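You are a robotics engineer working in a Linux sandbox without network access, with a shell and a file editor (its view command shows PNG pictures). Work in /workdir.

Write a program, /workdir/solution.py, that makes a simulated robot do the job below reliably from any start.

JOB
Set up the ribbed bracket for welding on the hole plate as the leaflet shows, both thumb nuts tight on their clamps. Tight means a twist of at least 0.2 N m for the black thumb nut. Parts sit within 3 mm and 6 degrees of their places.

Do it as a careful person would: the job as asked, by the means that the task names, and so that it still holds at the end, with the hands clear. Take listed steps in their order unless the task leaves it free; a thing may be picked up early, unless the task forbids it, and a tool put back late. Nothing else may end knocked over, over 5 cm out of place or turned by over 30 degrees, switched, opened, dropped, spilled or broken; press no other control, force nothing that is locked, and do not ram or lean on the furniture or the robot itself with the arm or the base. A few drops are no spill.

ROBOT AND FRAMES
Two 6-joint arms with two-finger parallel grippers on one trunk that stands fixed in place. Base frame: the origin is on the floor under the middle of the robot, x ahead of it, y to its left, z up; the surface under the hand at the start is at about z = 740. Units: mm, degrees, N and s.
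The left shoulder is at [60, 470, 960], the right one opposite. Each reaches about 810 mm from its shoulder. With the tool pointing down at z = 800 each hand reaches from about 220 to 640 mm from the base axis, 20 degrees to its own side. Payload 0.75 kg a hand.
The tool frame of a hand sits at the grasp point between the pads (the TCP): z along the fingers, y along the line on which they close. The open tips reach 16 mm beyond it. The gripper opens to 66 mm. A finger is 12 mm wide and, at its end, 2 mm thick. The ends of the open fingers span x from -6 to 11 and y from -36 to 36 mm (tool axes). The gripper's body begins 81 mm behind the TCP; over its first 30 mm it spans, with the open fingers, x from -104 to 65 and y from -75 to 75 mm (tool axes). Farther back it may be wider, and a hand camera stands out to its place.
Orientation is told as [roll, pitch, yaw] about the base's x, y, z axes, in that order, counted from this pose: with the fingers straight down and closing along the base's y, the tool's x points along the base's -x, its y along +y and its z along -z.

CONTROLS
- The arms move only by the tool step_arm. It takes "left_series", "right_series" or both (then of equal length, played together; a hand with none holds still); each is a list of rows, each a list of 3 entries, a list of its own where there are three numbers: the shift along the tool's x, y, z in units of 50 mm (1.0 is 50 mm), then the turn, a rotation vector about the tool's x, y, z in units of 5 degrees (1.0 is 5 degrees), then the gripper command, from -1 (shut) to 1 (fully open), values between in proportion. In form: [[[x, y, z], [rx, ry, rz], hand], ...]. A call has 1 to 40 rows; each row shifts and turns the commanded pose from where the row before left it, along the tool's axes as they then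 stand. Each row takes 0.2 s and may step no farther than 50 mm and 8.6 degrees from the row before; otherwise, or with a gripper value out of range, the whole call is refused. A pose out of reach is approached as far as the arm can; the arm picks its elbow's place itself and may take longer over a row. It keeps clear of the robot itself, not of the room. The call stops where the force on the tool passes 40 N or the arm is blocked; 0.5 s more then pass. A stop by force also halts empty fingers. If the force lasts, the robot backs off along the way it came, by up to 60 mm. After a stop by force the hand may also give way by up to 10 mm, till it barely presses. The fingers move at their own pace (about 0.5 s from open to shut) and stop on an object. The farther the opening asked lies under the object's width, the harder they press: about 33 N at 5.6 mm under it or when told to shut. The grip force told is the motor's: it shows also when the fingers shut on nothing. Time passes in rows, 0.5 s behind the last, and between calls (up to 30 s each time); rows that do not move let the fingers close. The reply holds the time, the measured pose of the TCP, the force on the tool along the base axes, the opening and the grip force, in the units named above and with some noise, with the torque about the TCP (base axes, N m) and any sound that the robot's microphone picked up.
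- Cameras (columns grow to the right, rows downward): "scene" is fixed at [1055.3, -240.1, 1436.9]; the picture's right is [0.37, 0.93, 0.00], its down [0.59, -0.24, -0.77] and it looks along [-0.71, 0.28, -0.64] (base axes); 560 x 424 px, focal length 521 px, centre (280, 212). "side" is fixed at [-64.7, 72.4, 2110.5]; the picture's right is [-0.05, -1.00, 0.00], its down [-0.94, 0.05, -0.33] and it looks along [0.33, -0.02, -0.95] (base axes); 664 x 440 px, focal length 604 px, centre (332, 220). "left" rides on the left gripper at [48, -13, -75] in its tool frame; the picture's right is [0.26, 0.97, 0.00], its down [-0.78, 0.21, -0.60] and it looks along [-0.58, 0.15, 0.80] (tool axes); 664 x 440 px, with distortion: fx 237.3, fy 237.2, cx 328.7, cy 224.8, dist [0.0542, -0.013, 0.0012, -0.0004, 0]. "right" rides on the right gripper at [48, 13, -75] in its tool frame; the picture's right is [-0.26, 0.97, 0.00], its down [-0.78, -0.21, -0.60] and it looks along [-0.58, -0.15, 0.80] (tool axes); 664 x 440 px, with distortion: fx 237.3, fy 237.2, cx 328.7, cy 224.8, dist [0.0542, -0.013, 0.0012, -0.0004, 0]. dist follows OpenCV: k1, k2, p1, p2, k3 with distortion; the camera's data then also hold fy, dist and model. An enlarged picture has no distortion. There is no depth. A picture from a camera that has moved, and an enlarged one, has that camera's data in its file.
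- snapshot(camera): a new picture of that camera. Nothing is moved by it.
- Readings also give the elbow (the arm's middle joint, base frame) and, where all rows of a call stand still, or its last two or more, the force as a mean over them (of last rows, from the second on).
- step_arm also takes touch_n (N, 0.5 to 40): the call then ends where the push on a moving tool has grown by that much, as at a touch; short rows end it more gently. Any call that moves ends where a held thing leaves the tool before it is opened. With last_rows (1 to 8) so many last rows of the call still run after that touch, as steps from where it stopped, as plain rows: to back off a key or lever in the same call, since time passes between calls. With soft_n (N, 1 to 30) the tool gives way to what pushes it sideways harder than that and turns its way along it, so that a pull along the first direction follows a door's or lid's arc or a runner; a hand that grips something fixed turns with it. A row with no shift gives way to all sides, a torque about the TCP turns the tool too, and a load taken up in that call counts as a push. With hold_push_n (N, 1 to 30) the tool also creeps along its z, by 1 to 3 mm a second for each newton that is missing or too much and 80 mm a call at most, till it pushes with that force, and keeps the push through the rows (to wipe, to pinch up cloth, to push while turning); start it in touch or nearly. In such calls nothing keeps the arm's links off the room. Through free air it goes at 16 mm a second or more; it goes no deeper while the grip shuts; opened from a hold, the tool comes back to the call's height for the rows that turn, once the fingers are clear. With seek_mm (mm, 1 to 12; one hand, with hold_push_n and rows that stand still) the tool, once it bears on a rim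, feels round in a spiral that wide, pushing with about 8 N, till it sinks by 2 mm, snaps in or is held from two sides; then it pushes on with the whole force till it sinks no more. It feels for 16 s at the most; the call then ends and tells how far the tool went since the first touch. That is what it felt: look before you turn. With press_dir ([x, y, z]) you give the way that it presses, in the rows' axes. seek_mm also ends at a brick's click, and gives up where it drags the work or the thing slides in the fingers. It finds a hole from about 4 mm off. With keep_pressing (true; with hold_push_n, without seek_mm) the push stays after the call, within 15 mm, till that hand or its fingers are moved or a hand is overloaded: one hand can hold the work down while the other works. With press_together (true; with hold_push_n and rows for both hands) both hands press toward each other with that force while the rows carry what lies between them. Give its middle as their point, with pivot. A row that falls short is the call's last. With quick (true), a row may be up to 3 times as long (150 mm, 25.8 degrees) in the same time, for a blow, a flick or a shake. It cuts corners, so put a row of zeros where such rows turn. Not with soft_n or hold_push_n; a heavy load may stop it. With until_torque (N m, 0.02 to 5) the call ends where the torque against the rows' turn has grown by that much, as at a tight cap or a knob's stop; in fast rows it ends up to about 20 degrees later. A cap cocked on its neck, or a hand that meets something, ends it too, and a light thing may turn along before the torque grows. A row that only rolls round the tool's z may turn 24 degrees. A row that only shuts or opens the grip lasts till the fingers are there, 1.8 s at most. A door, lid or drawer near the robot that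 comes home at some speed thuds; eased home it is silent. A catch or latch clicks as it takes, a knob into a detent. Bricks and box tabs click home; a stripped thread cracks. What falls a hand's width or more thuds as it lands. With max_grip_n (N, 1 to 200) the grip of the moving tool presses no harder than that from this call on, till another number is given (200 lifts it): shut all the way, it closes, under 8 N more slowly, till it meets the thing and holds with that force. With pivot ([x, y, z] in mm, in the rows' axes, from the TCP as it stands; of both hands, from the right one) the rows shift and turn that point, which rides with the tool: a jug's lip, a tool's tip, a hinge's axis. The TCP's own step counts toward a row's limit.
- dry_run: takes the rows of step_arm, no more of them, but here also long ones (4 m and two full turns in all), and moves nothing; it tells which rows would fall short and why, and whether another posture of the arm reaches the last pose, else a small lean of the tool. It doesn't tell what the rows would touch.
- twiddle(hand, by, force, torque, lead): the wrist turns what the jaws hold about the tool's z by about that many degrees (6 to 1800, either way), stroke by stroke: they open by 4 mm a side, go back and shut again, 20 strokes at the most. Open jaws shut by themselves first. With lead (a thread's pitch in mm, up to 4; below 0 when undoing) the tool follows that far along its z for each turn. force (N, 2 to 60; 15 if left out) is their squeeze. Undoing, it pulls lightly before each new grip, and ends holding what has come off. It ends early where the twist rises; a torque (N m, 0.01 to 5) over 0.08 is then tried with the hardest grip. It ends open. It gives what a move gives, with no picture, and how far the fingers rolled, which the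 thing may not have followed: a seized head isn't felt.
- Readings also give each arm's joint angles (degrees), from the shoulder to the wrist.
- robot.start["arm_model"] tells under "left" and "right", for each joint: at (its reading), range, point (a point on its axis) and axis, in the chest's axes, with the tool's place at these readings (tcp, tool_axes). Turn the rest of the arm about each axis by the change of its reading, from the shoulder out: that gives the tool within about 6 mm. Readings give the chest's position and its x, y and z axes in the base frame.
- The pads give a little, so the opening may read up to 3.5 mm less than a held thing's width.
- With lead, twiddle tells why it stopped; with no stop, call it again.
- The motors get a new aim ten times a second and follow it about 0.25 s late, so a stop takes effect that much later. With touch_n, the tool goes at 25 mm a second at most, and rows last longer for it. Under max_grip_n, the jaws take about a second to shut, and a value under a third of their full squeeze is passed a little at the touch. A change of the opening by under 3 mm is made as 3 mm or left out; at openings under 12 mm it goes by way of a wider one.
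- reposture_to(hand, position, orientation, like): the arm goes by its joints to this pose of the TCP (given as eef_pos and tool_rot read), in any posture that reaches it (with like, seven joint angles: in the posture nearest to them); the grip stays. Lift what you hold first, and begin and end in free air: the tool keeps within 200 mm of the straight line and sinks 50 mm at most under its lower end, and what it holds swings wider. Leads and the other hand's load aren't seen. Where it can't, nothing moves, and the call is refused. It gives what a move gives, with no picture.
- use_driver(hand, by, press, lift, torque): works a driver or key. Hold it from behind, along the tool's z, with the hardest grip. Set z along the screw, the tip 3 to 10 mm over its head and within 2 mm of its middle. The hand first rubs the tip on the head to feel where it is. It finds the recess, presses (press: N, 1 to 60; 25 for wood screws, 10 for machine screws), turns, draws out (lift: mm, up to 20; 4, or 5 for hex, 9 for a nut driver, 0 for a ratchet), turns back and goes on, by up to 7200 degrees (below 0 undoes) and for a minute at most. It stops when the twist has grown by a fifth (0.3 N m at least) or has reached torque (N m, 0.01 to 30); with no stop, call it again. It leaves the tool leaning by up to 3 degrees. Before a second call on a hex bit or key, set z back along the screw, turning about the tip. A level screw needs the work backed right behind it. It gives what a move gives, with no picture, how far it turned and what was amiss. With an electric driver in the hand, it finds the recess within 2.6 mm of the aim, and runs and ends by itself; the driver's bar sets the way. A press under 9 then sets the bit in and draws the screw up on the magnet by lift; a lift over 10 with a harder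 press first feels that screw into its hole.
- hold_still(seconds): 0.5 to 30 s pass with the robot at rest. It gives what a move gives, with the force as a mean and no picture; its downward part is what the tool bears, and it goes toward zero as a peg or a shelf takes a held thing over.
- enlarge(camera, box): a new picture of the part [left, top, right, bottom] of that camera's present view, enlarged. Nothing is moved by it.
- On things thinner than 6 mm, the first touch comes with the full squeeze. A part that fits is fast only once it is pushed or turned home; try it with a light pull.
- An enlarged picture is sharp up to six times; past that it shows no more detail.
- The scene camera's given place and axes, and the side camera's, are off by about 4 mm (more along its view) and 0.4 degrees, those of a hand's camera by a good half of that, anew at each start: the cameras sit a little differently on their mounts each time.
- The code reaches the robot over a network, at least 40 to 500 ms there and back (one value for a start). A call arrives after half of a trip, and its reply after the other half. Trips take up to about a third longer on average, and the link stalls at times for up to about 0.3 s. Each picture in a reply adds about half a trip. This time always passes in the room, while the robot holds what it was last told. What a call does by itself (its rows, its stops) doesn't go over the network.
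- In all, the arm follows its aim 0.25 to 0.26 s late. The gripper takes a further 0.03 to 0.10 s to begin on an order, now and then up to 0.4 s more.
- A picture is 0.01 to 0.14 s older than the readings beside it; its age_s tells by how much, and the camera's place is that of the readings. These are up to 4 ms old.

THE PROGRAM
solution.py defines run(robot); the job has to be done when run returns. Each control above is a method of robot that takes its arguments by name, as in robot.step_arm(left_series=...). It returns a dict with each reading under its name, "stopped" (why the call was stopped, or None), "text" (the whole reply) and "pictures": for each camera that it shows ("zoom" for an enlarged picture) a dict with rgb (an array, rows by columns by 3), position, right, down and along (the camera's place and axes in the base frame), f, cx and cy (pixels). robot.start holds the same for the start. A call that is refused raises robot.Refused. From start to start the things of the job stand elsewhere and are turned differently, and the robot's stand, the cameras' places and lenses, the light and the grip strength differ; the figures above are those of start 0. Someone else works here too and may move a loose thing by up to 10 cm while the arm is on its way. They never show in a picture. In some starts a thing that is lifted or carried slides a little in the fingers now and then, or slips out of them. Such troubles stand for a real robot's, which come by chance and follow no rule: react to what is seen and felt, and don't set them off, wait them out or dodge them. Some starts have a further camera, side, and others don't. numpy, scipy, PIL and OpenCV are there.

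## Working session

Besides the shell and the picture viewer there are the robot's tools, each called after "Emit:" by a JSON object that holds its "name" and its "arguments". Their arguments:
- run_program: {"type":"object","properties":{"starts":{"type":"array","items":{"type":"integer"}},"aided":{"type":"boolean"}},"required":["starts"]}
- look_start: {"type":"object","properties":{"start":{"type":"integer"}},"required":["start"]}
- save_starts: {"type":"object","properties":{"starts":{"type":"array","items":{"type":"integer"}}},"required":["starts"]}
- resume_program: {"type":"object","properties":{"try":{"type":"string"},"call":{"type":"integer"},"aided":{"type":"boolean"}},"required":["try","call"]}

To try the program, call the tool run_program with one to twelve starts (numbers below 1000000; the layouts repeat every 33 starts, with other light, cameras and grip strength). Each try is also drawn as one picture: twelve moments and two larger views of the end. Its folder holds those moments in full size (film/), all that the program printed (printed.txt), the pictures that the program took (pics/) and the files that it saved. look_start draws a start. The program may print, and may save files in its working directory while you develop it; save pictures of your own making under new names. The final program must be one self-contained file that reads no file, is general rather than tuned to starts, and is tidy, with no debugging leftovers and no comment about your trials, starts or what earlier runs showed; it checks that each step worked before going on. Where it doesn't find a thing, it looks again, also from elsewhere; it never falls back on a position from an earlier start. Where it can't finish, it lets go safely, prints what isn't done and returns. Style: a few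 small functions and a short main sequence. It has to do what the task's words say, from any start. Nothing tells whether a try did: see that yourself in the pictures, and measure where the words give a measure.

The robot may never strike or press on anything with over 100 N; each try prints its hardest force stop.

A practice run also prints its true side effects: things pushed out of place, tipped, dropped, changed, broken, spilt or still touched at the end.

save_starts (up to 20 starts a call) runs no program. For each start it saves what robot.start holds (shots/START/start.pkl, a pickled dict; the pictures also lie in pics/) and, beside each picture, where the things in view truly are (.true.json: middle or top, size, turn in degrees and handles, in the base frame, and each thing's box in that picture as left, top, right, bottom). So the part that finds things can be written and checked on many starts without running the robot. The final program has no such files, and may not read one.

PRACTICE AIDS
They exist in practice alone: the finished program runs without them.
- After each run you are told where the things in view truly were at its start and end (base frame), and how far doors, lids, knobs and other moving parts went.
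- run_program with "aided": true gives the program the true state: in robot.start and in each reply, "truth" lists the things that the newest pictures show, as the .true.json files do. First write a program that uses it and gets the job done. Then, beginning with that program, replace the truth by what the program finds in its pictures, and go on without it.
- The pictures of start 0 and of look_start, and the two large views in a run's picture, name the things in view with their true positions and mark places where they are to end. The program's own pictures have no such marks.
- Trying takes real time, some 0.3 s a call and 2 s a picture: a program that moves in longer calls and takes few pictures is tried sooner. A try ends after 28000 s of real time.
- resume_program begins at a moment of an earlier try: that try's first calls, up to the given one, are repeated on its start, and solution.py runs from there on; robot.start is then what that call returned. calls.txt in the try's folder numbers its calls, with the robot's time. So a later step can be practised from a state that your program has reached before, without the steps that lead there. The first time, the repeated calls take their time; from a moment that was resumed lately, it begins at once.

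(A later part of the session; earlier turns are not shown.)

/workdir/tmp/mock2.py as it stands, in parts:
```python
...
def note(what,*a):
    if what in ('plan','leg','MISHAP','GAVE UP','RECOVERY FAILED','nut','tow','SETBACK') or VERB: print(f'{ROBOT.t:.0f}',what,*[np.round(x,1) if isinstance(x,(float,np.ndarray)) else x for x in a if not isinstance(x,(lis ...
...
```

```bash
cd /workdir; pgrep -a python; free -m; df -h /workdir | tail -1; cp -r src tmp/src_v12; cp solution.py tmp/solution_v12.py; grep -c "note(" solution.py
```

```text
               total        used        free      shared  buff/cache   available
Mem:            3984         403        3467          13         367        3581
Swap:              0           0           0
/dev/vda        252G   16G   66G  20% /
0
```

Emit:
{"name": "run_program", "arguments": {"starts": [92,93,94,95,96,97,98,99,100,101,102,103]}}

```text
start 92: the program ran to its end; ended at 1619 s after 833 calls; force stops 0; side effects: none; picture: runs/036_start92/film.png
truly, at the start (base frame, mm): copper backing plate middle [370.0, -321.0, 752.0], turned -96.0 degrees; bracket foot plate middle [475.0, -290.0, 752.0], turned -90.0 degrees; bracket top plate middle [565.0, -290.0, 753.0], turned -90.0 degrees; bracket web middle [470.0, 310.0, 775.0], turned -90.0 degrees; bracket rib middle [548.0, 376.0, 770.0], turned 0.0 degrees; bracket rib middle [548.0, 332.0, 770.0], turned 0.0 degrees; bracket rib middle [548.0, 288.0, 770.0], turned 0.0 degrees; bracket rib middle [548.0, 244.0, 770.0], turned 0.0 degrees; locating pin middle [597.0, -2.0, 766.0], turned 44.0 degrees; weld boss middle [686.0, 332.0, 750.0], turned -72.0 degrees; strap clamp middle [365.0, -163.0, 747.0], turned -173.0 degrees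; locating pin middle [310.0, 221.0, 766.0], turned 132.0 degrees; weld boss middle [565.0, 185.0, 751.0], turned 179.0 degrees; strap clamp middle [286.0, -244.0, 747.0], turned 159.0 degrees; black thumb nut middle [352.0, -103.0, 748.0], turned 10.0 degrees; black thumb nut middle [292.0, -123.0, 748.0], turned -177.0 degrees
truly, at the end (base frame, mm): copper backing plate middle [490.0, 20.0, 767.0], turned 90.0 degrees; bracket foot plate middle [490.0, 20.0, 772.0], turned 90.0 degrees; bracket top plate middle [491.0, 20.0, 827.0], turned -90.0 degrees; bracket web middle [490.0, 20.0, 799.0], turned -90.0 degrees; bracket rib middle [490.0, 4.0, 799.0], turned 0.0 degrees; bracket rib middle [490.0, -28.0, 799.0], turned 0.0 degrees; bracket rib middle [490.0, 36.0, 799.0], turned 0.0 degrees; bracket rib middle [490.0, 68.0, 799.0], turned -180.0 degrees; locating pin middle [490.0, -55.0, 766.0], turned 88.0 degrees; weld boss middle [491.0, 79.0, 834.0], turned -27.0 degrees; strap clamp middle [490.0, 136.0, 775.0], turned 89.0 degrees; locating pin middle [490.0, 95.0, 766.0], turned -143.0 degrees; weld boss middle [491.0, -38.0, 834.0], turned 32.0 degrees; strap clamp middle [490.0, -96.0, 775.0], turned -90.0 degrees; black thumb nut middle [490.0, 145.0, 794.0], turned -38.0 degrees; black thumb nut middle [490.0, -105.0, 794.0], turned 135.0 degrees

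start 93: the program ran to its end; ended at 1579 s after 747 calls; force stops 0; side effects: none; picture: runs/036_start93/film.png
truly, at the start (base frame, mm): copper backing plate middle [398.0, -388.0, 752.0], turned -88.0 degrees; bracket foot plate middle [482.0, -394.0, 752.0], turned -90.0 degrees; bracket top plate middle [579.0, -405.0, 753.0], turned -90.0 degrees; bracket web middle [470.0, 210.0, 775.0], turned -90.0 degrees; bracket rib middle [548.0, 276.0, 770.0], turned 0.0 degrees; bracket rib middle [548.0, 232.0, 770.0], turned 0.0 degrees; bracket rib middle [548.0, 188.0, 770.0], turned 0.0 degrees; bracket rib middle [548.0, 144.0, 770.0], turned 0.0 degrees; locating pin middle [611.0, 72.0, 766.0], turned 17.0 degrees; weld boss middle [408.0, 114.0, 750.0], turned 19.0 degrees; strap clamp middle [312.0, -150.0, 747.0], turned 31.0 degrees; locating pin middle [411.0, -68.0, 766.0], turned 118.0 degrees; weld boss middle [276.0, 59.0, 750.0], turned 29.0 degrees; strap clamp middle [334.0, -61.0, 751.0], turned -132.0 degrees; black thumb nut middle [327.0, -206.0, 748.0], turned -174.0 degrees; black thumb nut middle [291.0, -339.0, 748.0], turned -177.0 degrees
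truly, at the end (base frame, mm): copper backing plate middle [490.0, -80.0, 767.0], turned -90.0 degrees; bracket foot plate middle [490.0, -80.0, 772.0], turned 90.0 degrees; bracket top plate middle [490.0, -80.0, 827.0], turned -90.0 degrees; bracket web middle [490.0, -80.0, 799.0], turned -90.0 degrees; bracket rib middle [490.0, -32.0, 799.0], turned 0.0 degrees; bracket rib middle [490.0, -64.0, 799.0], turned 0.0 degrees; bracket rib middle [490.0, -96.0, 799.0], turned -180.0 degrees; bracket rib middle [490.0, -128.0, 799.0], turned 0.0 degrees; locating pin middle [490.0, -5.0, 766.0], turned 2.0 degrees; weld boss middle [491.0, -22.0, 834.0], turned 108.0 degrees; strap clamp middle [490.0, -196.0, 775.0], turned -90.0 degrees; locating pin middle [490.0, -155.0, 766.0], turned 103.0 degrees; weld boss middle [490.0, -139.0, 834.0], turned 14.0 degrees; strap clamp middle [490.0, 35.0, 775.0], turned 90.0 degrees; black thumb nut middle [490.0, 45.0, 794.0], turned -9.0 degrees; black thumb nut middle [490.0, -205.0, 794.0], turned 171.0 degrees

start 94: the program ran to its end; ended at 1529 s after 678 calls; force stops 0; side effects: none; picture: runs/036_start94/film.png
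truly, at the start (base frame, mm): copper backing plate middle [343.0, -194.0, 749.0], turned -83.0 degrees; bracket foot plate middle [475.0, -290.0, 752.0], turned -90.0 degrees; bracket top plate middle [622.0, -324.0, 753.0], turned -87.0 degrees; bracket web middle [470.0, 310.0, 775.0], turned -90.0 degrees; bracket rib middle [548.0, 376.0, 770.0], turned 0.0 degrees; bracket rib middle [548.0, 332.0, 770.0], turned 0.0 degrees; bracket rib middle [548.0, 288.0, 770.0], turned 0.0 degrees; bracket rib middle [548.0, 244.0, 770.0], turned 0.0 degrees; locating pin middle [403.0, 385.0, 766.0], turned 100.0 degrees; weld boss middle [507.0, 189.0, 751.0], turned -3.0 degrees; strap clamp middle [324.0, 134.0, 751.0], turned 179.0 degrees; locating pin middle [663.0, 410.0, 766.0], turned 75.0 degrees; weld boss middle [418.0, 180.0, 750.0], turned 156.0 degrees; strap clamp middle [603.0, 154.0, 747.0], turned 132.0 degrees; black thumb nut middle [341.0, -20.0, 748.0], turned 23.0 degrees; black thumb nut middle [561.0, -188.0, 748.0], turned 162.0 degrees
truly, at the end (base frame, mm): copper backing plate middle [490.0, 20.0, 767.0], turned -90.0 degrees; bracket foot plate middle [490.0, 20.0, 772.0], turned -90.0 degrees; bracket top plate middle [490.0, 20.0, 827.0], turned -90.0 degrees; bracket web middle [490.0, 20.0, 799.0], turned 90.0 degrees; bracket rib middle [490.0, 4.0, 799.0], turned -180.0 degrees; bracket rib middle [491.0, -28.0, 799.0], turned 0.0 degrees; bracket rib middle [490.0, 36.0, 799.0], turned 0.0 degrees; bracket rib middle [490.0, 68.0, 799.0], turned 0.0 degrees; locating pin middle [490.0, -55.0, 766.0], turned -11.0 degrees; weld boss middle [490.0, 78.0, 834.0], turned 13.0 degrees; strap clamp middle [490.0, -96.0, 775.0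], turned -90.0 degrees; locating pin middle [490.0, 95.0, 766.0], turned 78.0 degrees; weld boss middle [491.0, -40.0, 834.0], turned -160.0 degrees; strap clamp middle [490.0, 135.0, 775.0], turned 90.0 degrees; black thumb nut middle [490.0, 145.0, 794.0], turned -84.0 degrees; black thumb nut middle [490.0, -105.0, 794.0], turned 54.0 degrees

start 95: the program ran to its end; ended at 1357 s after 680 calls; force stops 0; side effects: none; picture: runs/036_start95/film.png
truly, at the start (base frame, mm): copper backing plate middle [385.0, -290.0, 752.0], turned -90.0 degrees; bracket foot plate middle [482.0, -257.0, 752.0], turned -94.0 degrees; bracket top plate middle [611.0, -326.0, 753.0], turned -90.0 degrees; bracket web middle [470.0, 310.0, 775.0], turned -90.0 degrees; bracket rib middle [548.0, 376.0, 770.0], turned 0.0 degrees; bracket rib middle [548.0, 332.0, 770.0], turned 0.0 degrees; bracket rib middle [548.0, 288.0, 770.0], turned 0.0 degrees; bracket rib middle [548.0, 244.0, 770.0], turned 0.0 degrees; locating pin middle [301.0, 277.0, 766.0], turned -125.0 degrees; weld boss middle [375.0, 100.0, 750.0], turned 17.0 degrees; strap clamp middle [302.0, -99.0, 747.0], turned -173.0 degrees; locating pin middle [278.0, 7.0, 766.0], turned -88.0 degrees; weld boss middle [376.0, 430.0, 750.0], turned 152.0 degrees; strap clamp middle [344.0, -26.0, 747.0], turned -113.0 degrees; black thumb nut middle [278.0, -156.0, 748.0], turned 73.0 degrees; black thumb nut middle [359.0, -154.0, 748.0], turned 28.0 degrees
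truly, at the end (base frame, mm): copper backing plate middle [490.0, 20.0, 767.0], turned -90.0 degrees; bracket foot plate middle [490.0, 20.0, 772.0], turned -90.0 degrees; bracket top plate middle [490.0, 20.0, 827.0], turned -90.0 degrees; bracket web middle [490.0, 20.0, 799.0], turned -90.0 degrees; bracket rib middle [490.0, 4.0, 799.0], turned 180.0 degrees; bracket rib middle [490.0, -28.0, 799.0], turned 0.0 degrees; bracket rib middle [490.0, 36.0, 799.0], turned 0.0 degrees; bracket rib middle [490.0, 68.0, 799.0], turned 0.0 degrees; locating pin middle [490.0, 95.0, 766.0], turned 117.0 degrees; weld boss middle [490.0, -39.0, 834.0], turned 2.0 degrees; strap clamp middle [490.0, -96.0, 775.0], turned -90.0 degrees; locating pin middle [490.0, -55.0, 766.0], turned -88.0 degrees; weld boss middle [490.0, 79.0, 834.0], turned 17.0 degrees; strap clamp middle [490.0, 135.0, 775.0], turned 90.0 degrees; black thumb nut middle [490.0, -105.0, 794.0], turned -110.0 degrees; black thumb nut middle [490.0, 145.0, 794.0], turned -138.0 degrees

start 96: the program ran to its end; ended at 1227 s after 650 calls; force stops 0; side effects: none; picture: runs/036_start96/film.png
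truly, at the start (base frame, mm): copper backing plate middle [275.0, -244.0, 752.0], turned -91.0 degrees; bracket foot plate middle [428.0, -272.0, 752.0], turned -95.0 degrees; bracket top plate middle [546.0, -179.0, 752.0], turned -106.0 degrees; bracket web middle [420.0, 360.0, 775.0], turned -90.0 degrees; bracket rib middle [498.0, 426.0, 770.0], turned 0.0 degrees; bracket rib middle [498.0, 382.0, 770.0], turned 0.0 degrees; bracket rib middle [498.0, 338.0, 770.0], turned 0.0 degrees; bracket rib middle [498.0, 294.0, 770.0], turned 0.0 degrees; locating pin middle [565.0, 156.0, 766.0], turned 65.0 degrees; weld boss middle [535.0, 246.0, 750.0], turned 145.0 degrees; strap clamp middle [345.0, 357.0, 747.0], turned -72.0 degrees; locating pin middle [257.0, 25.0, 766.0], turned 172.0 degrees; weld boss middle [247.0, -38.0, 750.0], turned -36.0 degrees; strap clamp middle [227.0, 322.0, 747.0], turned 138.0 degrees; black thumb nut middle [330.0, 12.0, 748.0], turned 88.0 degrees; black thumb nut middle [549.0, -64.0, 748.0], turned -122.0 degrees
truly, at the end (base frame, mm): copper backing plate middle [440.0, 70.0, 767.0], turned 90.0 degrees; bracket foot plate middle [440.0, 70.0, 772.0], turned 90.0 degrees; bracket top plate middle [440.0, 70.0, 827.0], turned -90.0 degrees; bracket web middle [440.0, 70.0, 799.0], turned -90.0 degrees; bracket rib middle [440.0, 22.0, 799.0], turned 180.0 degrees; bracket rib middle [440.0, 54.0, 799.0], turned -180.0 degrees; bracket rib middle [440.0, 86.0, 799.0], turned -180.0 degrees; bracket rib middle [440.0, 118.0, 799.0], turned -180.0 degrees; locating pin middle [440.0, 145.0, 766.0], turned 66.0 degrees; weld boss middle [440.0, 129.0, 834.0], turned 175.0 degrees; strap clamp middle [440.0, 185.0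, 775.0], turned 89.0 degrees; locating pin middle [440.0, -5.0, 766.0], turned 157.0 degrees; weld boss middle [440.0, 12.0, 834.0], turned 54.0 degrees; strap clamp middle [440.0, -46.0, 775.0], turned -90.0 degrees; black thumb nut middle [440.0, 195.0, 794.0], turned -63.0 degrees; black thumb nut middle [440.0, -55.0, 794.0], turned 115.0 degrees

start 97: the program ran to its end; ended at 1392 s after 617 calls; force stops 0; side effects: none; picture: runs/036_start97/film.png
truly, at the start (base frame, mm): copper backing plate middle [341.0, -209.0, 752.0], turned -85.0 degrees; bracket foot plate middle [425.0, -240.0, 752.0], turned -90.0 degrees; bracket top plate middle [532.0, -178.0, 752.0], turned -101.0 degrees; bracket web middle [420.0, 360.0, 775.0], turned -90.0 degrees; bracket rib middle [498.0, 426.0, 770.0], turned 0.0 degrees; bracket rib middle [498.0, 382.0, 770.0], turned 0.0 degrees; bracket rib middle [498.0, 338.0, 770.0], turned 0.0 degrees; bracket rib middle [498.0, 294.0, 770.0], turned 0.0 degrees; locating pin middle [495.0, 497.0, 766.0], turned 70.0 degrees; weld boss middle [604.0, 255.0, 750.0], turned 10.0 degrees; strap clamp middle [305.0, -58.0, 747.0], turned -37.0 degrees; locating pin middle [442.0, 477.0, 766.0], turned 55.0 degrees; weld boss middle [343.0, 516.0, 750.0], turned -15.0 degrees; strap clamp middle [215.0, 4.0, 747.0], turned -78.0 degrees; black thumb nut middle [550.0, 47.0, 748.0], turned 75.0 degrees; black thumb nut middle [274.0, 26.0, 748.0], turned -137.0 degrees
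truly, at the end (base frame, mm): copper backing plate middle [440.0, 70.0, 767.0], turned -90.0 degrees; bracket foot plate middle [440.0, 70.0, 772.0], turned 90.0 degrees; bracket top plate middle [440.0, 70.0, 827.0], turned -90.0 degrees; bracket web middle [440.0, 70.0, 799.0], turned 90.0 degrees; bracket rib middle [440.0, 22.0, 799.0], turned 180.0 degrees; bracket rib middle [440.0, 54.0, 799.0], turned 180.0 degrees; bracket rib middle [440.0, 86.0, 799.0], turned 180.0 degrees; bracket rib middle [440.0, 118.0, 799.0], turned 180.0 degrees; locating pin middle [440.0, 145.0, 766.0], turned 70.0 degrees; weld boss middle [439.0, 11.0, 834.0], turned -95.0 degrees; strap clamp middle [440.0, -46.0, 775.0], turned -89.0 degrees; locating pin middle [440.0, -5.0, 766.0], turned -67.0 degrees; weld boss middle [440.0, 129.0, 834.0], turned 15.0 degrees; strap clamp middle [440.0, 185.0, 775.0], turned 90.0 degrees; black thumb nut middle [440.0, 195.0, 794.0], turned 27.0 degrees; black thumb nut middle [440.0, -55.0, 794.0], turned 54.0 degrees

start 98: the program ran to its end; ended at 1395 s after 779 calls; force stops 0; side effects: none; picture: runs/036_start98/film.png
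truly, at the start (base frame, mm): copper backing plate middle [346.0, -407.0, 752.0], turned -86.0 degrees; bracket foot plate middle [475.0, -440.0, 752.0], turned -90.0 degrees; bracket top plate middle [598.0, -386.0, 753.0], turned -90.0 degrees; bracket web middle [470.0, 160.0, 775.0], turned -90.0 degrees; bracket rib middle [548.0, 226.0, 770.0], turned 0.0 degrees; bracket rib middle [548.0, 182.0, 770.0], turned 0.0 degrees; bracket rib middle [548.0, 138.0, 770.0], turned 0.0 degrees; bracket rib middle [548.0, 94.0, 770.0], turned 0.0 degrees; locating pin middle [368.0, -162.0, 766.0], turned -121.0 degrees; weld boss middle [397.0, 44.0, 750.0], turned 89.0 degrees; strap clamp middle [267.0, -89.0, 747.0], turned 99.0 degrees; locating pin middle [390.0, -49.0, 766.0], turned 141.0 degrees; weld boss middle [386.0, -257.0, 750.0], turned -145.0 degrees; strap clamp middle [274.0, 28.0, 747.0], turned -32.0 degrees; black thumb nut middle [277.0, -359.0, 748.0], turned -33.0 degrees; black thumb nut middle [305.0, -257.0, 748.0], turned 124.0 degrees
truly, at the end (base frame, mm): copper backing plate middle [490.0, -130.0, 767.0], turned -90.0 degrees; bracket foot plate middle [490.0, -130.0, 772.0], turned -90.0 degrees; bracket top plate middle [490.0, -130.0, 827.0], turned -90.0 degrees; bracket web middle [490.0, -130.0, 799.0], turned -90.0 degrees; bracket rib middle [490.0, -82.0, 799.0], turned 180.0 degrees; bracket rib middle [490.0, -114.0, 799.0], turned 180.0 degrees; bracket rib middle [490.0, -146.0, 799.0], turned 180.0 degrees; bracket rib middle [490.0, -178.0, 799.0], turned 180.0 degrees; locating pin middle [490.0, -205.0, 766.0], turned -122.0 degrees; weld boss middle [490.0, -71.0, 834.0], turned 89.0 degrees; strap clamp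 middle [490.0, -246.0, 775.0], turned -90.0 degrees; locating pin middle [490.0, -55.0, 766.0], turned 65.0 degrees; weld boss middle [490.0, -189.0, 834.0], turned 125.0 degrees; strap clamp middle [490.0, -14.0, 775.0], turned 90.0 degrees; black thumb nut middle [490.0, -255.0, 794.0], turned -94.0 degrees; black thumb nut middle [490.0, -5.0, 794.0], turned 86.0 degrees

start 99: the program ran to its end; ended at 1225 s after 630 calls; force stops 0; side effects: none; picture: runs/036_start99/film.png
truly, at the start (base frame, mm): copper backing plate middle [325.0, -277.0, 752.0], turned -93.0 degrees; bracket foot plate middle [429.0, -237.0, 752.0], turned -91.0 degrees; bracket top plate middle [527.0, -256.0, 753.0], turned -91.0 degrees; bracket web middle [420.0, 360.0, 775.0], turned -90.0 degrees; bracket rib middle [498.0, 426.0, 770.0], turned 0.0 degrees; bracket rib middle [498.0, 382.0, 770.0], turned 0.0 degrees; bracket rib middle [498.0, 338.0, 770.0], turned 0.0 degrees; bracket rib middle [498.0, 294.0, 770.0], turned 0.0 degrees; locating pin middle [228.0, 166.0, 766.0], turned -54.0 degrees; weld boss middle [338.0, 347.0, 750.0], turned -36.0 degrees; strap clamp middle [233.0, 288.0, 747.0], turned -76.0 degrees; locating pin middle [301.0, 48.0, 766.0], turned 130.0 degrees; weld boss middle [558.0, 49.0, 750.0], turned 126.0 degrees; strap clamp middle [270.0, 5.0, 747.0], turned 172.0 degrees; black thumb nut middle [363.0, 268.0, 748.0], turned -171.0 degrees; black thumb nut middle [298.0, -61.0, 748.0], turned -66.0 degrees
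truly, at the end (base frame, mm): copper backing plate middle [440.0, 70.0, 767.0], turned 90.0 degrees; bracket foot plate middle [440.0, 70.0, 772.0], turned -90.0 degrees; bracket top plate middle [440.0, 69.0, 827.0], turned -90.0 degrees; bracket web middle [440.0, 69.0, 799.0], turned 90.0 degrees; bracket rib middle [440.0, 22.0, 799.0], turned 180.0 degrees; bracket rib middle [440.0, 54.0, 799.0], turned -180.0 degrees; bracket rib middle [440.0, 86.0, 799.0], turned -180.0 degrees; bracket rib middle [440.0, 117.0, 799.0], turned 180.0 degrees; locating pin middle [440.0, 145.0, 766.0], turned -56.0 degrees; weld boss middle [440.0, 128.0, 834.0], turned 9.0 degrees; strap clamp middle [440.0, 186.0, 775.0], turned 90.0 degrees; locating pin middle [440.0, -5.0, 766.0], turned 101.0 degrees; weld boss middle [440.0, 11.0, 834.0], turned 126.0 degrees; strap clamp middle [440.0, -46.0, 775.0], turned -90.0 degrees; black thumb nut middle [440.0, 195.0, 794.0], turned 37.0 degrees; black thumb nut middle [440.0, -55.0, 794.0], turned -80.0 degrees

start 100: the program ran to its end; ended at 1925 s after 977 calls; force stops 0; side effects: none; picture: runs/036_start100/film.png
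truly, at the start (base frame, mm): copper backing plate middle [388.0, -475.0, 752.0], turned -81.0 degrees; bracket foot plate middle [524.0, -470.0, 752.0], turned -92.0 degrees; bracket top plate middle [725.0, -443.0, 743.0], turned -72.0 degrees; bracket web middle [520.0, 160.0, 775.0], turned -90.0 degrees; bracket rib middle [598.0, 226.0, 770.0], turned 0.0 degrees; bracket rib middle [598.0, 182.0, 770.0], turned 0.0 degrees; bracket rib middle [598.0, 138.0, 770.0], turned 0.0 degrees; bracket rib middle [598.0, 94.0, 770.0], turned 0.0 degrees; locating pin middle [310.0, 25.0, 766.0], turned -117.0 degrees; weld boss middle [548.0, 269.0, 750.0], turned 24.0 degrees; strap clamp middle [360.0, -190.0, 747.0], turned 128.0 degrees; locating pin middle [472.0, 66.0, 766.0], turned 62.0 degrees; weld boss middle [471.0, 226.0, 751.0], turned 86.0 degrees; strap clamp middle [322.0, 176.0, 747.0], turned 83.0 degrees; black thumb nut middle [638.0, -38.0, 748.0], turned -174.0 degrees; black thumb nut middle [362.0, -39.0, 748.0], turned -129.0 degrees
truly, at the end (base frame, mm): copper backing plate middle [540.0, -130.0, 767.0], turned 90.0 degrees; bracket foot plate middle [540.0, -130.0, 772.0], turned 90.0 degrees; bracket top plate middle [540.0, -130.0, 827.0], turned -90.0 degrees; bracket web middle [540.0, -130.0, 799.0], turned -90.0 degrees; bracket rib middle [540.0, -82.0, 799.0], turned 180.0 degrees; bracket rib middle [540.0, -114.0, 799.0], turned 180.0 degrees; bracket rib middle [540.0, -146.0, 799.0], turned 180.0 degrees; bracket rib middle [540.0, -178.0, 799.0], turned 180.0 degrees; locating pin middle [540.0, -205.0, 766.0], turned 153.0 degrees; weld boss middle [540.0, -70.0, 834.0], turned -66.0 degrees; strap clamp middle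 [540.0, -245.0, 775.0], turned -90.0 degrees; locating pin middle [540.0, -55.0, 766.0], turned 47.0 degrees; weld boss middle [539.0, -189.0, 834.0], turned 114.0 degrees; strap clamp middle [540.0, -14.0, 775.0], turned 89.0 degrees; black thumb nut middle [540.0, -255.0, 794.0], turned -173.0 degrees; black thumb nut middle [540.0, -5.0, 794.0], turned 50.0 degrees

start 101: the program ran to its end; ended at 1686 s after 899 calls; force stops 0; side effects: none; picture: runs/036_start101/film.png
truly, at the start (base frame, mm): copper backing plate middle [436.0, -372.0, 752.0], turned -87.0 degrees; bracket foot plate middle [525.0, -340.0, 752.0], turned -90.0 degrees; bracket top plate middle [668.0, -338.0, 753.0], turned -89.0 degrees; bracket web middle [520.0, 260.0, 775.0], turned -90.0 degrees; bracket rib middle [598.0, 326.0, 770.0], turned 0.0 degrees; bracket rib middle [598.0, 282.0, 770.0], turned 0.0 degrees; bracket rib middle [598.0, 238.0, 770.0], turned 0.0 degrees; bracket rib middle [598.0, 194.0, 770.0], turned 0.0 degrees; locating pin middle [379.0, 359.0, 766.0], turned -111.0 degrees; weld boss middle [509.0, 412.0, 750.0], turned -139.0 degrees; strap clamp middle [394.0, -99.0, 747.0], turned 116.0 degrees; locating pin middle [455.0, 313.0, 766.0], turned 51.0 degrees; weld boss middle [327.0, 132.0, 750.0], turned 65.0 degrees; strap clamp middle [316.0, -80.0, 747.0], turned 96.0 degrees; black thumb nut middle [645.0, 72.0, 748.0], turned -60.0 degrees; black thumb nut middle [383.0, -235.0, 748.0], turned -57.0 degrees
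truly, at the end (base frame, mm): copper backing plate middle [540.0, -30.0, 767.0], turned 90.0 degrees; bracket foot plate middle [540.0, -30.0, 772.0], turned 90.0 degrees; bracket top plate middle [540.0, -30.0, 827.0], turned -90.0 degrees; bracket web middle [541.0, -30.0, 799.0], turned -90.0 degrees; bracket rib middle [540.0, 18.0, 799.0], turned 0.0 degrees; bracket rib middle [540.0, -14.0, 799.0], turned 0.0 degrees; bracket rib middle [540.0, -46.0, 799.0], turned -180.0 degrees; bracket rib middle [540.0, -78.0, 799.0], turned -180.0 degrees; locating pin middle [540.0, 45.0, 766.0], turned 124.0 degrees; weld boss middle [540.0, 29.0, 834.0], turned -124.0 degrees; strap clamp middle [540.0, -146.0, 775.0], turned -89.0 degrees; locating pin middle [540.0, -105.0, 766.0], turned 34.0 degrees; weld boss middle [541.0, -89.0, 834.0], turned 130.0 degrees; strap clamp middle [540.0, 85.0, 775.0], turned 90.0 degrees; black thumb nut middle [540.0, 95.0, 794.0], turned 165.0 degrees; black thumb nut middle [540.0, -155.0, 794.0], turned 87.0 degrees

start 102: the program ran to its end; ended at 1317 s after 665 calls; force stops 4, the hardest at 40 N; side effects: none; picture: runs/036_start102/film.png
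truly, at the start (base frame, mm): copper backing plate middle [331.0, -320.0, 752.0], turned -96.0 degrees; bracket foot plate middle [484.0, -256.0, 752.0], turned -94.0 degrees; bracket top plate middle [591.0, -234.0, 752.0], turned -96.0 degrees; bracket web middle [470.0, 310.0, 775.0], turned -90.0 degrees; bracket rib middle [548.0, 376.0, 770.0], turned 0.0 degrees; bracket rib middle [548.0, 332.0, 770.0], turned 0.0 degrees; bracket rib middle [548.0, 288.0, 770.0], turned 0.0 degrees; bracket rib middle [548.0, 244.0, 770.0], turned 0.0 degrees; locating pin middle [623.0, 481.0, 766.0], turned 109.0 degrees; weld boss middle [628.0, 187.0, 750.0], turned -90.0 degrees; strap clamp middle [285.0, 173.0, 747.0], turned 71.0 degrees; locating pin middle [262.0, 273.0, 766.0], turned 109.0 degrees; weld boss middle [297.0, -11.0, 750.0], turned 170.0 degrees; strap clamp middle [336.0, -149.0, 747.0], turned 131.0 degrees; black thumb nut middle [611.0, -107.0, 748.0], turned 95.0 degrees; black thumb nut middle [606.0, 110.0, 748.0], turned 99.0 degrees
truly, at the end (base frame, mm): copper backing plate middle [490.0, 20.0, 767.0], turned 90.0 degrees; bracket foot plate middle [490.0, 20.0, 772.0], turned -90.0 degrees; bracket top plate middle [490.0, 19.0, 827.0], turned -90.0 degrees; bracket web middle [490.0, 19.0, 799.0], turned 90.0 degrees; bracket rib middle [491.0, -29.0, 799.0], turned 0.0 degrees; bracket rib middle [491.0, 3.0, 799.0], turned 0.0 degrees; bracket rib middle [490.0, 36.0, 799.0], turned 0.0 degrees; bracket rib middle [490.0, 68.0, 799.0], turned 0.0 degrees; locating pin middle [490.0, 95.0, 766.0], turned 56.0 degrees; weld boss middle [491.0, 78.0, 834.0], turned -90.0 degrees; strap clamp middle [490.0, 136.0, 775.0],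 turned 89.0 degrees; locating pin middle [490.0, -55.0, 766.0], turned -164.0 degrees; weld boss middle [490.0, -40.0, 834.0], turned -115.0 degrees; strap clamp middle [490.0, -95.0, 775.0], turned -90.0 degrees; black thumb nut middle [490.0, -105.0, 794.0], turned -56.0 degrees; black thumb nut middle [490.0, 145.0, 794.0], turned 24.0 degrees

start 103: the program ran to its end; ended at 1640 s after 785 calls; force stops 0; side effects: none; picture: runs/036_start103/film.png
truly, at the start (base frame, mm): copper backing plate middle [431.0, -387.0, 752.0], turned -92.0 degrees; bracket foot plate middle [521.0, -356.0, 752.0], turned -90.0 degrees; bracket top plate middle [615.0, -390.0, 753.0], turned -90.0 degrees; bracket web middle [520.0, 210.0, 775.0], turned -90.0 degrees; bracket rib middle [598.0, 276.0, 770.0], turned 0.0 degrees; bracket rib middle [598.0, 232.0, 770.0], turned 0.0 degrees; bracket rib middle [598.0, 188.0, 770.0], turned 0.0 degrees; bracket rib middle [598.0, 144.0, 770.0], turned 0.0 degrees; locating pin middle [451.0, 175.0, 766.0], turned -54.0 degrees; weld boss middle [430.0, -14.0, 750.0], turned -87.0 degrees; strap clamp middle [354.0, 162.0, 747.0], turned 120.0 degrees; locating pin middle [338.0, 8.0, 766.0], turned 80.0 degrees; weld boss middle [356.0, -188.0, 750.0], turned 178.0 degrees; strap clamp middle [471.0, 112.0, 749.0], turned -121.0 degrees; black thumb nut middle [334.0, -356.0, 748.0], turned 140.0 degrees; black thumb nut middle [415.0, -107.0, 748.0], turned 92.0 degrees
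truly, at the end (base frame, mm): copper backing plate middle [540.0, -80.0, 767.0], turned 90.0 degrees; bracket foot plate middle [540.0, -80.0, 772.0], turned -90.0 degrees; bracket top plate middle [540.0, -80.0, 827.0], turned -90.0 degrees; bracket web middle [540.0, -80.0, 799.0], turned -90.0 degrees; bracket rib middle [540.0, -32.0, 799.0], turned 0.0 degrees; bracket rib middle [540.0, -64.0, 799.0], turned 0.0 degrees; bracket rib middle [540.0, -96.0, 799.0], turned 0.0 degrees; bracket rib middle [540.0, -128.0, 799.0], turned 0.0 degrees; locating pin middle [540.0, -5.0, 766.0], turned 34.0 degrees; weld boss middle [541.0, -21.0, 834.0], turned -117.0 degrees; strap clamp middle [540.0, 35.0, 775.0], turned 90.0 degrees; locating pin middle [540.0, -155.0, 766.0], turned 51.0 degrees; weld boss middle [540.0, -139.0, 834.0], turned -93.0 degrees; strap clamp middle [540.0, -195.0, 775.0], turned -90.0 degrees; black thumb nut middle [540.0, -205.0, 794.0], turned -96.0 degrees; black thumb nut middle [540.0, 45.0, 794.0], turned -16.0 degrees
```

```bash
cd /workdir; for s in $(seq 92 103); do echo "== $s: $(wc -c < runs/036_start$s/printed.txt) bytes"; cat runs/036_start$s/printed.txt; done; ls runs/036_start102 runs/036_start102/film; grep -n -i -E "stop|force" runs/036_start102/calls.txt | cut -c1-260 | head -20; head -5 runs/036_start102/calls.txt | cut -c1-300
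```

```text
== 92: 0 bytes
== 93: 0 bytes
== 94: 0 bytes
== 95: 0 bytes
== 96: 0 bytes
== 97: 0 bytes
== 98: 0 bytes
== 99: 0 bytes
== 100: 0 bytes
== 101: 0 bytes
== 102: 0 bytes
== 103: 0 bytes
runs/036_start102:
calls.txt
film
film.png
pics
printed.txt
solution.py

runs/036_start102/film:
00_0s.png
01_48s.png
02_94s.png
03_126s.png
04_217s.png
05_309s.png
06_435s.png
07_606s.png
08_841s.png
09_984s.png
10_1151s.png
11_1317s.png
1 1.7 s reposture_to
2 2.0 s enlarge
3 4.2 s reposture_to
4 4.4 s enlarge
5 4.8 s enlarge
```

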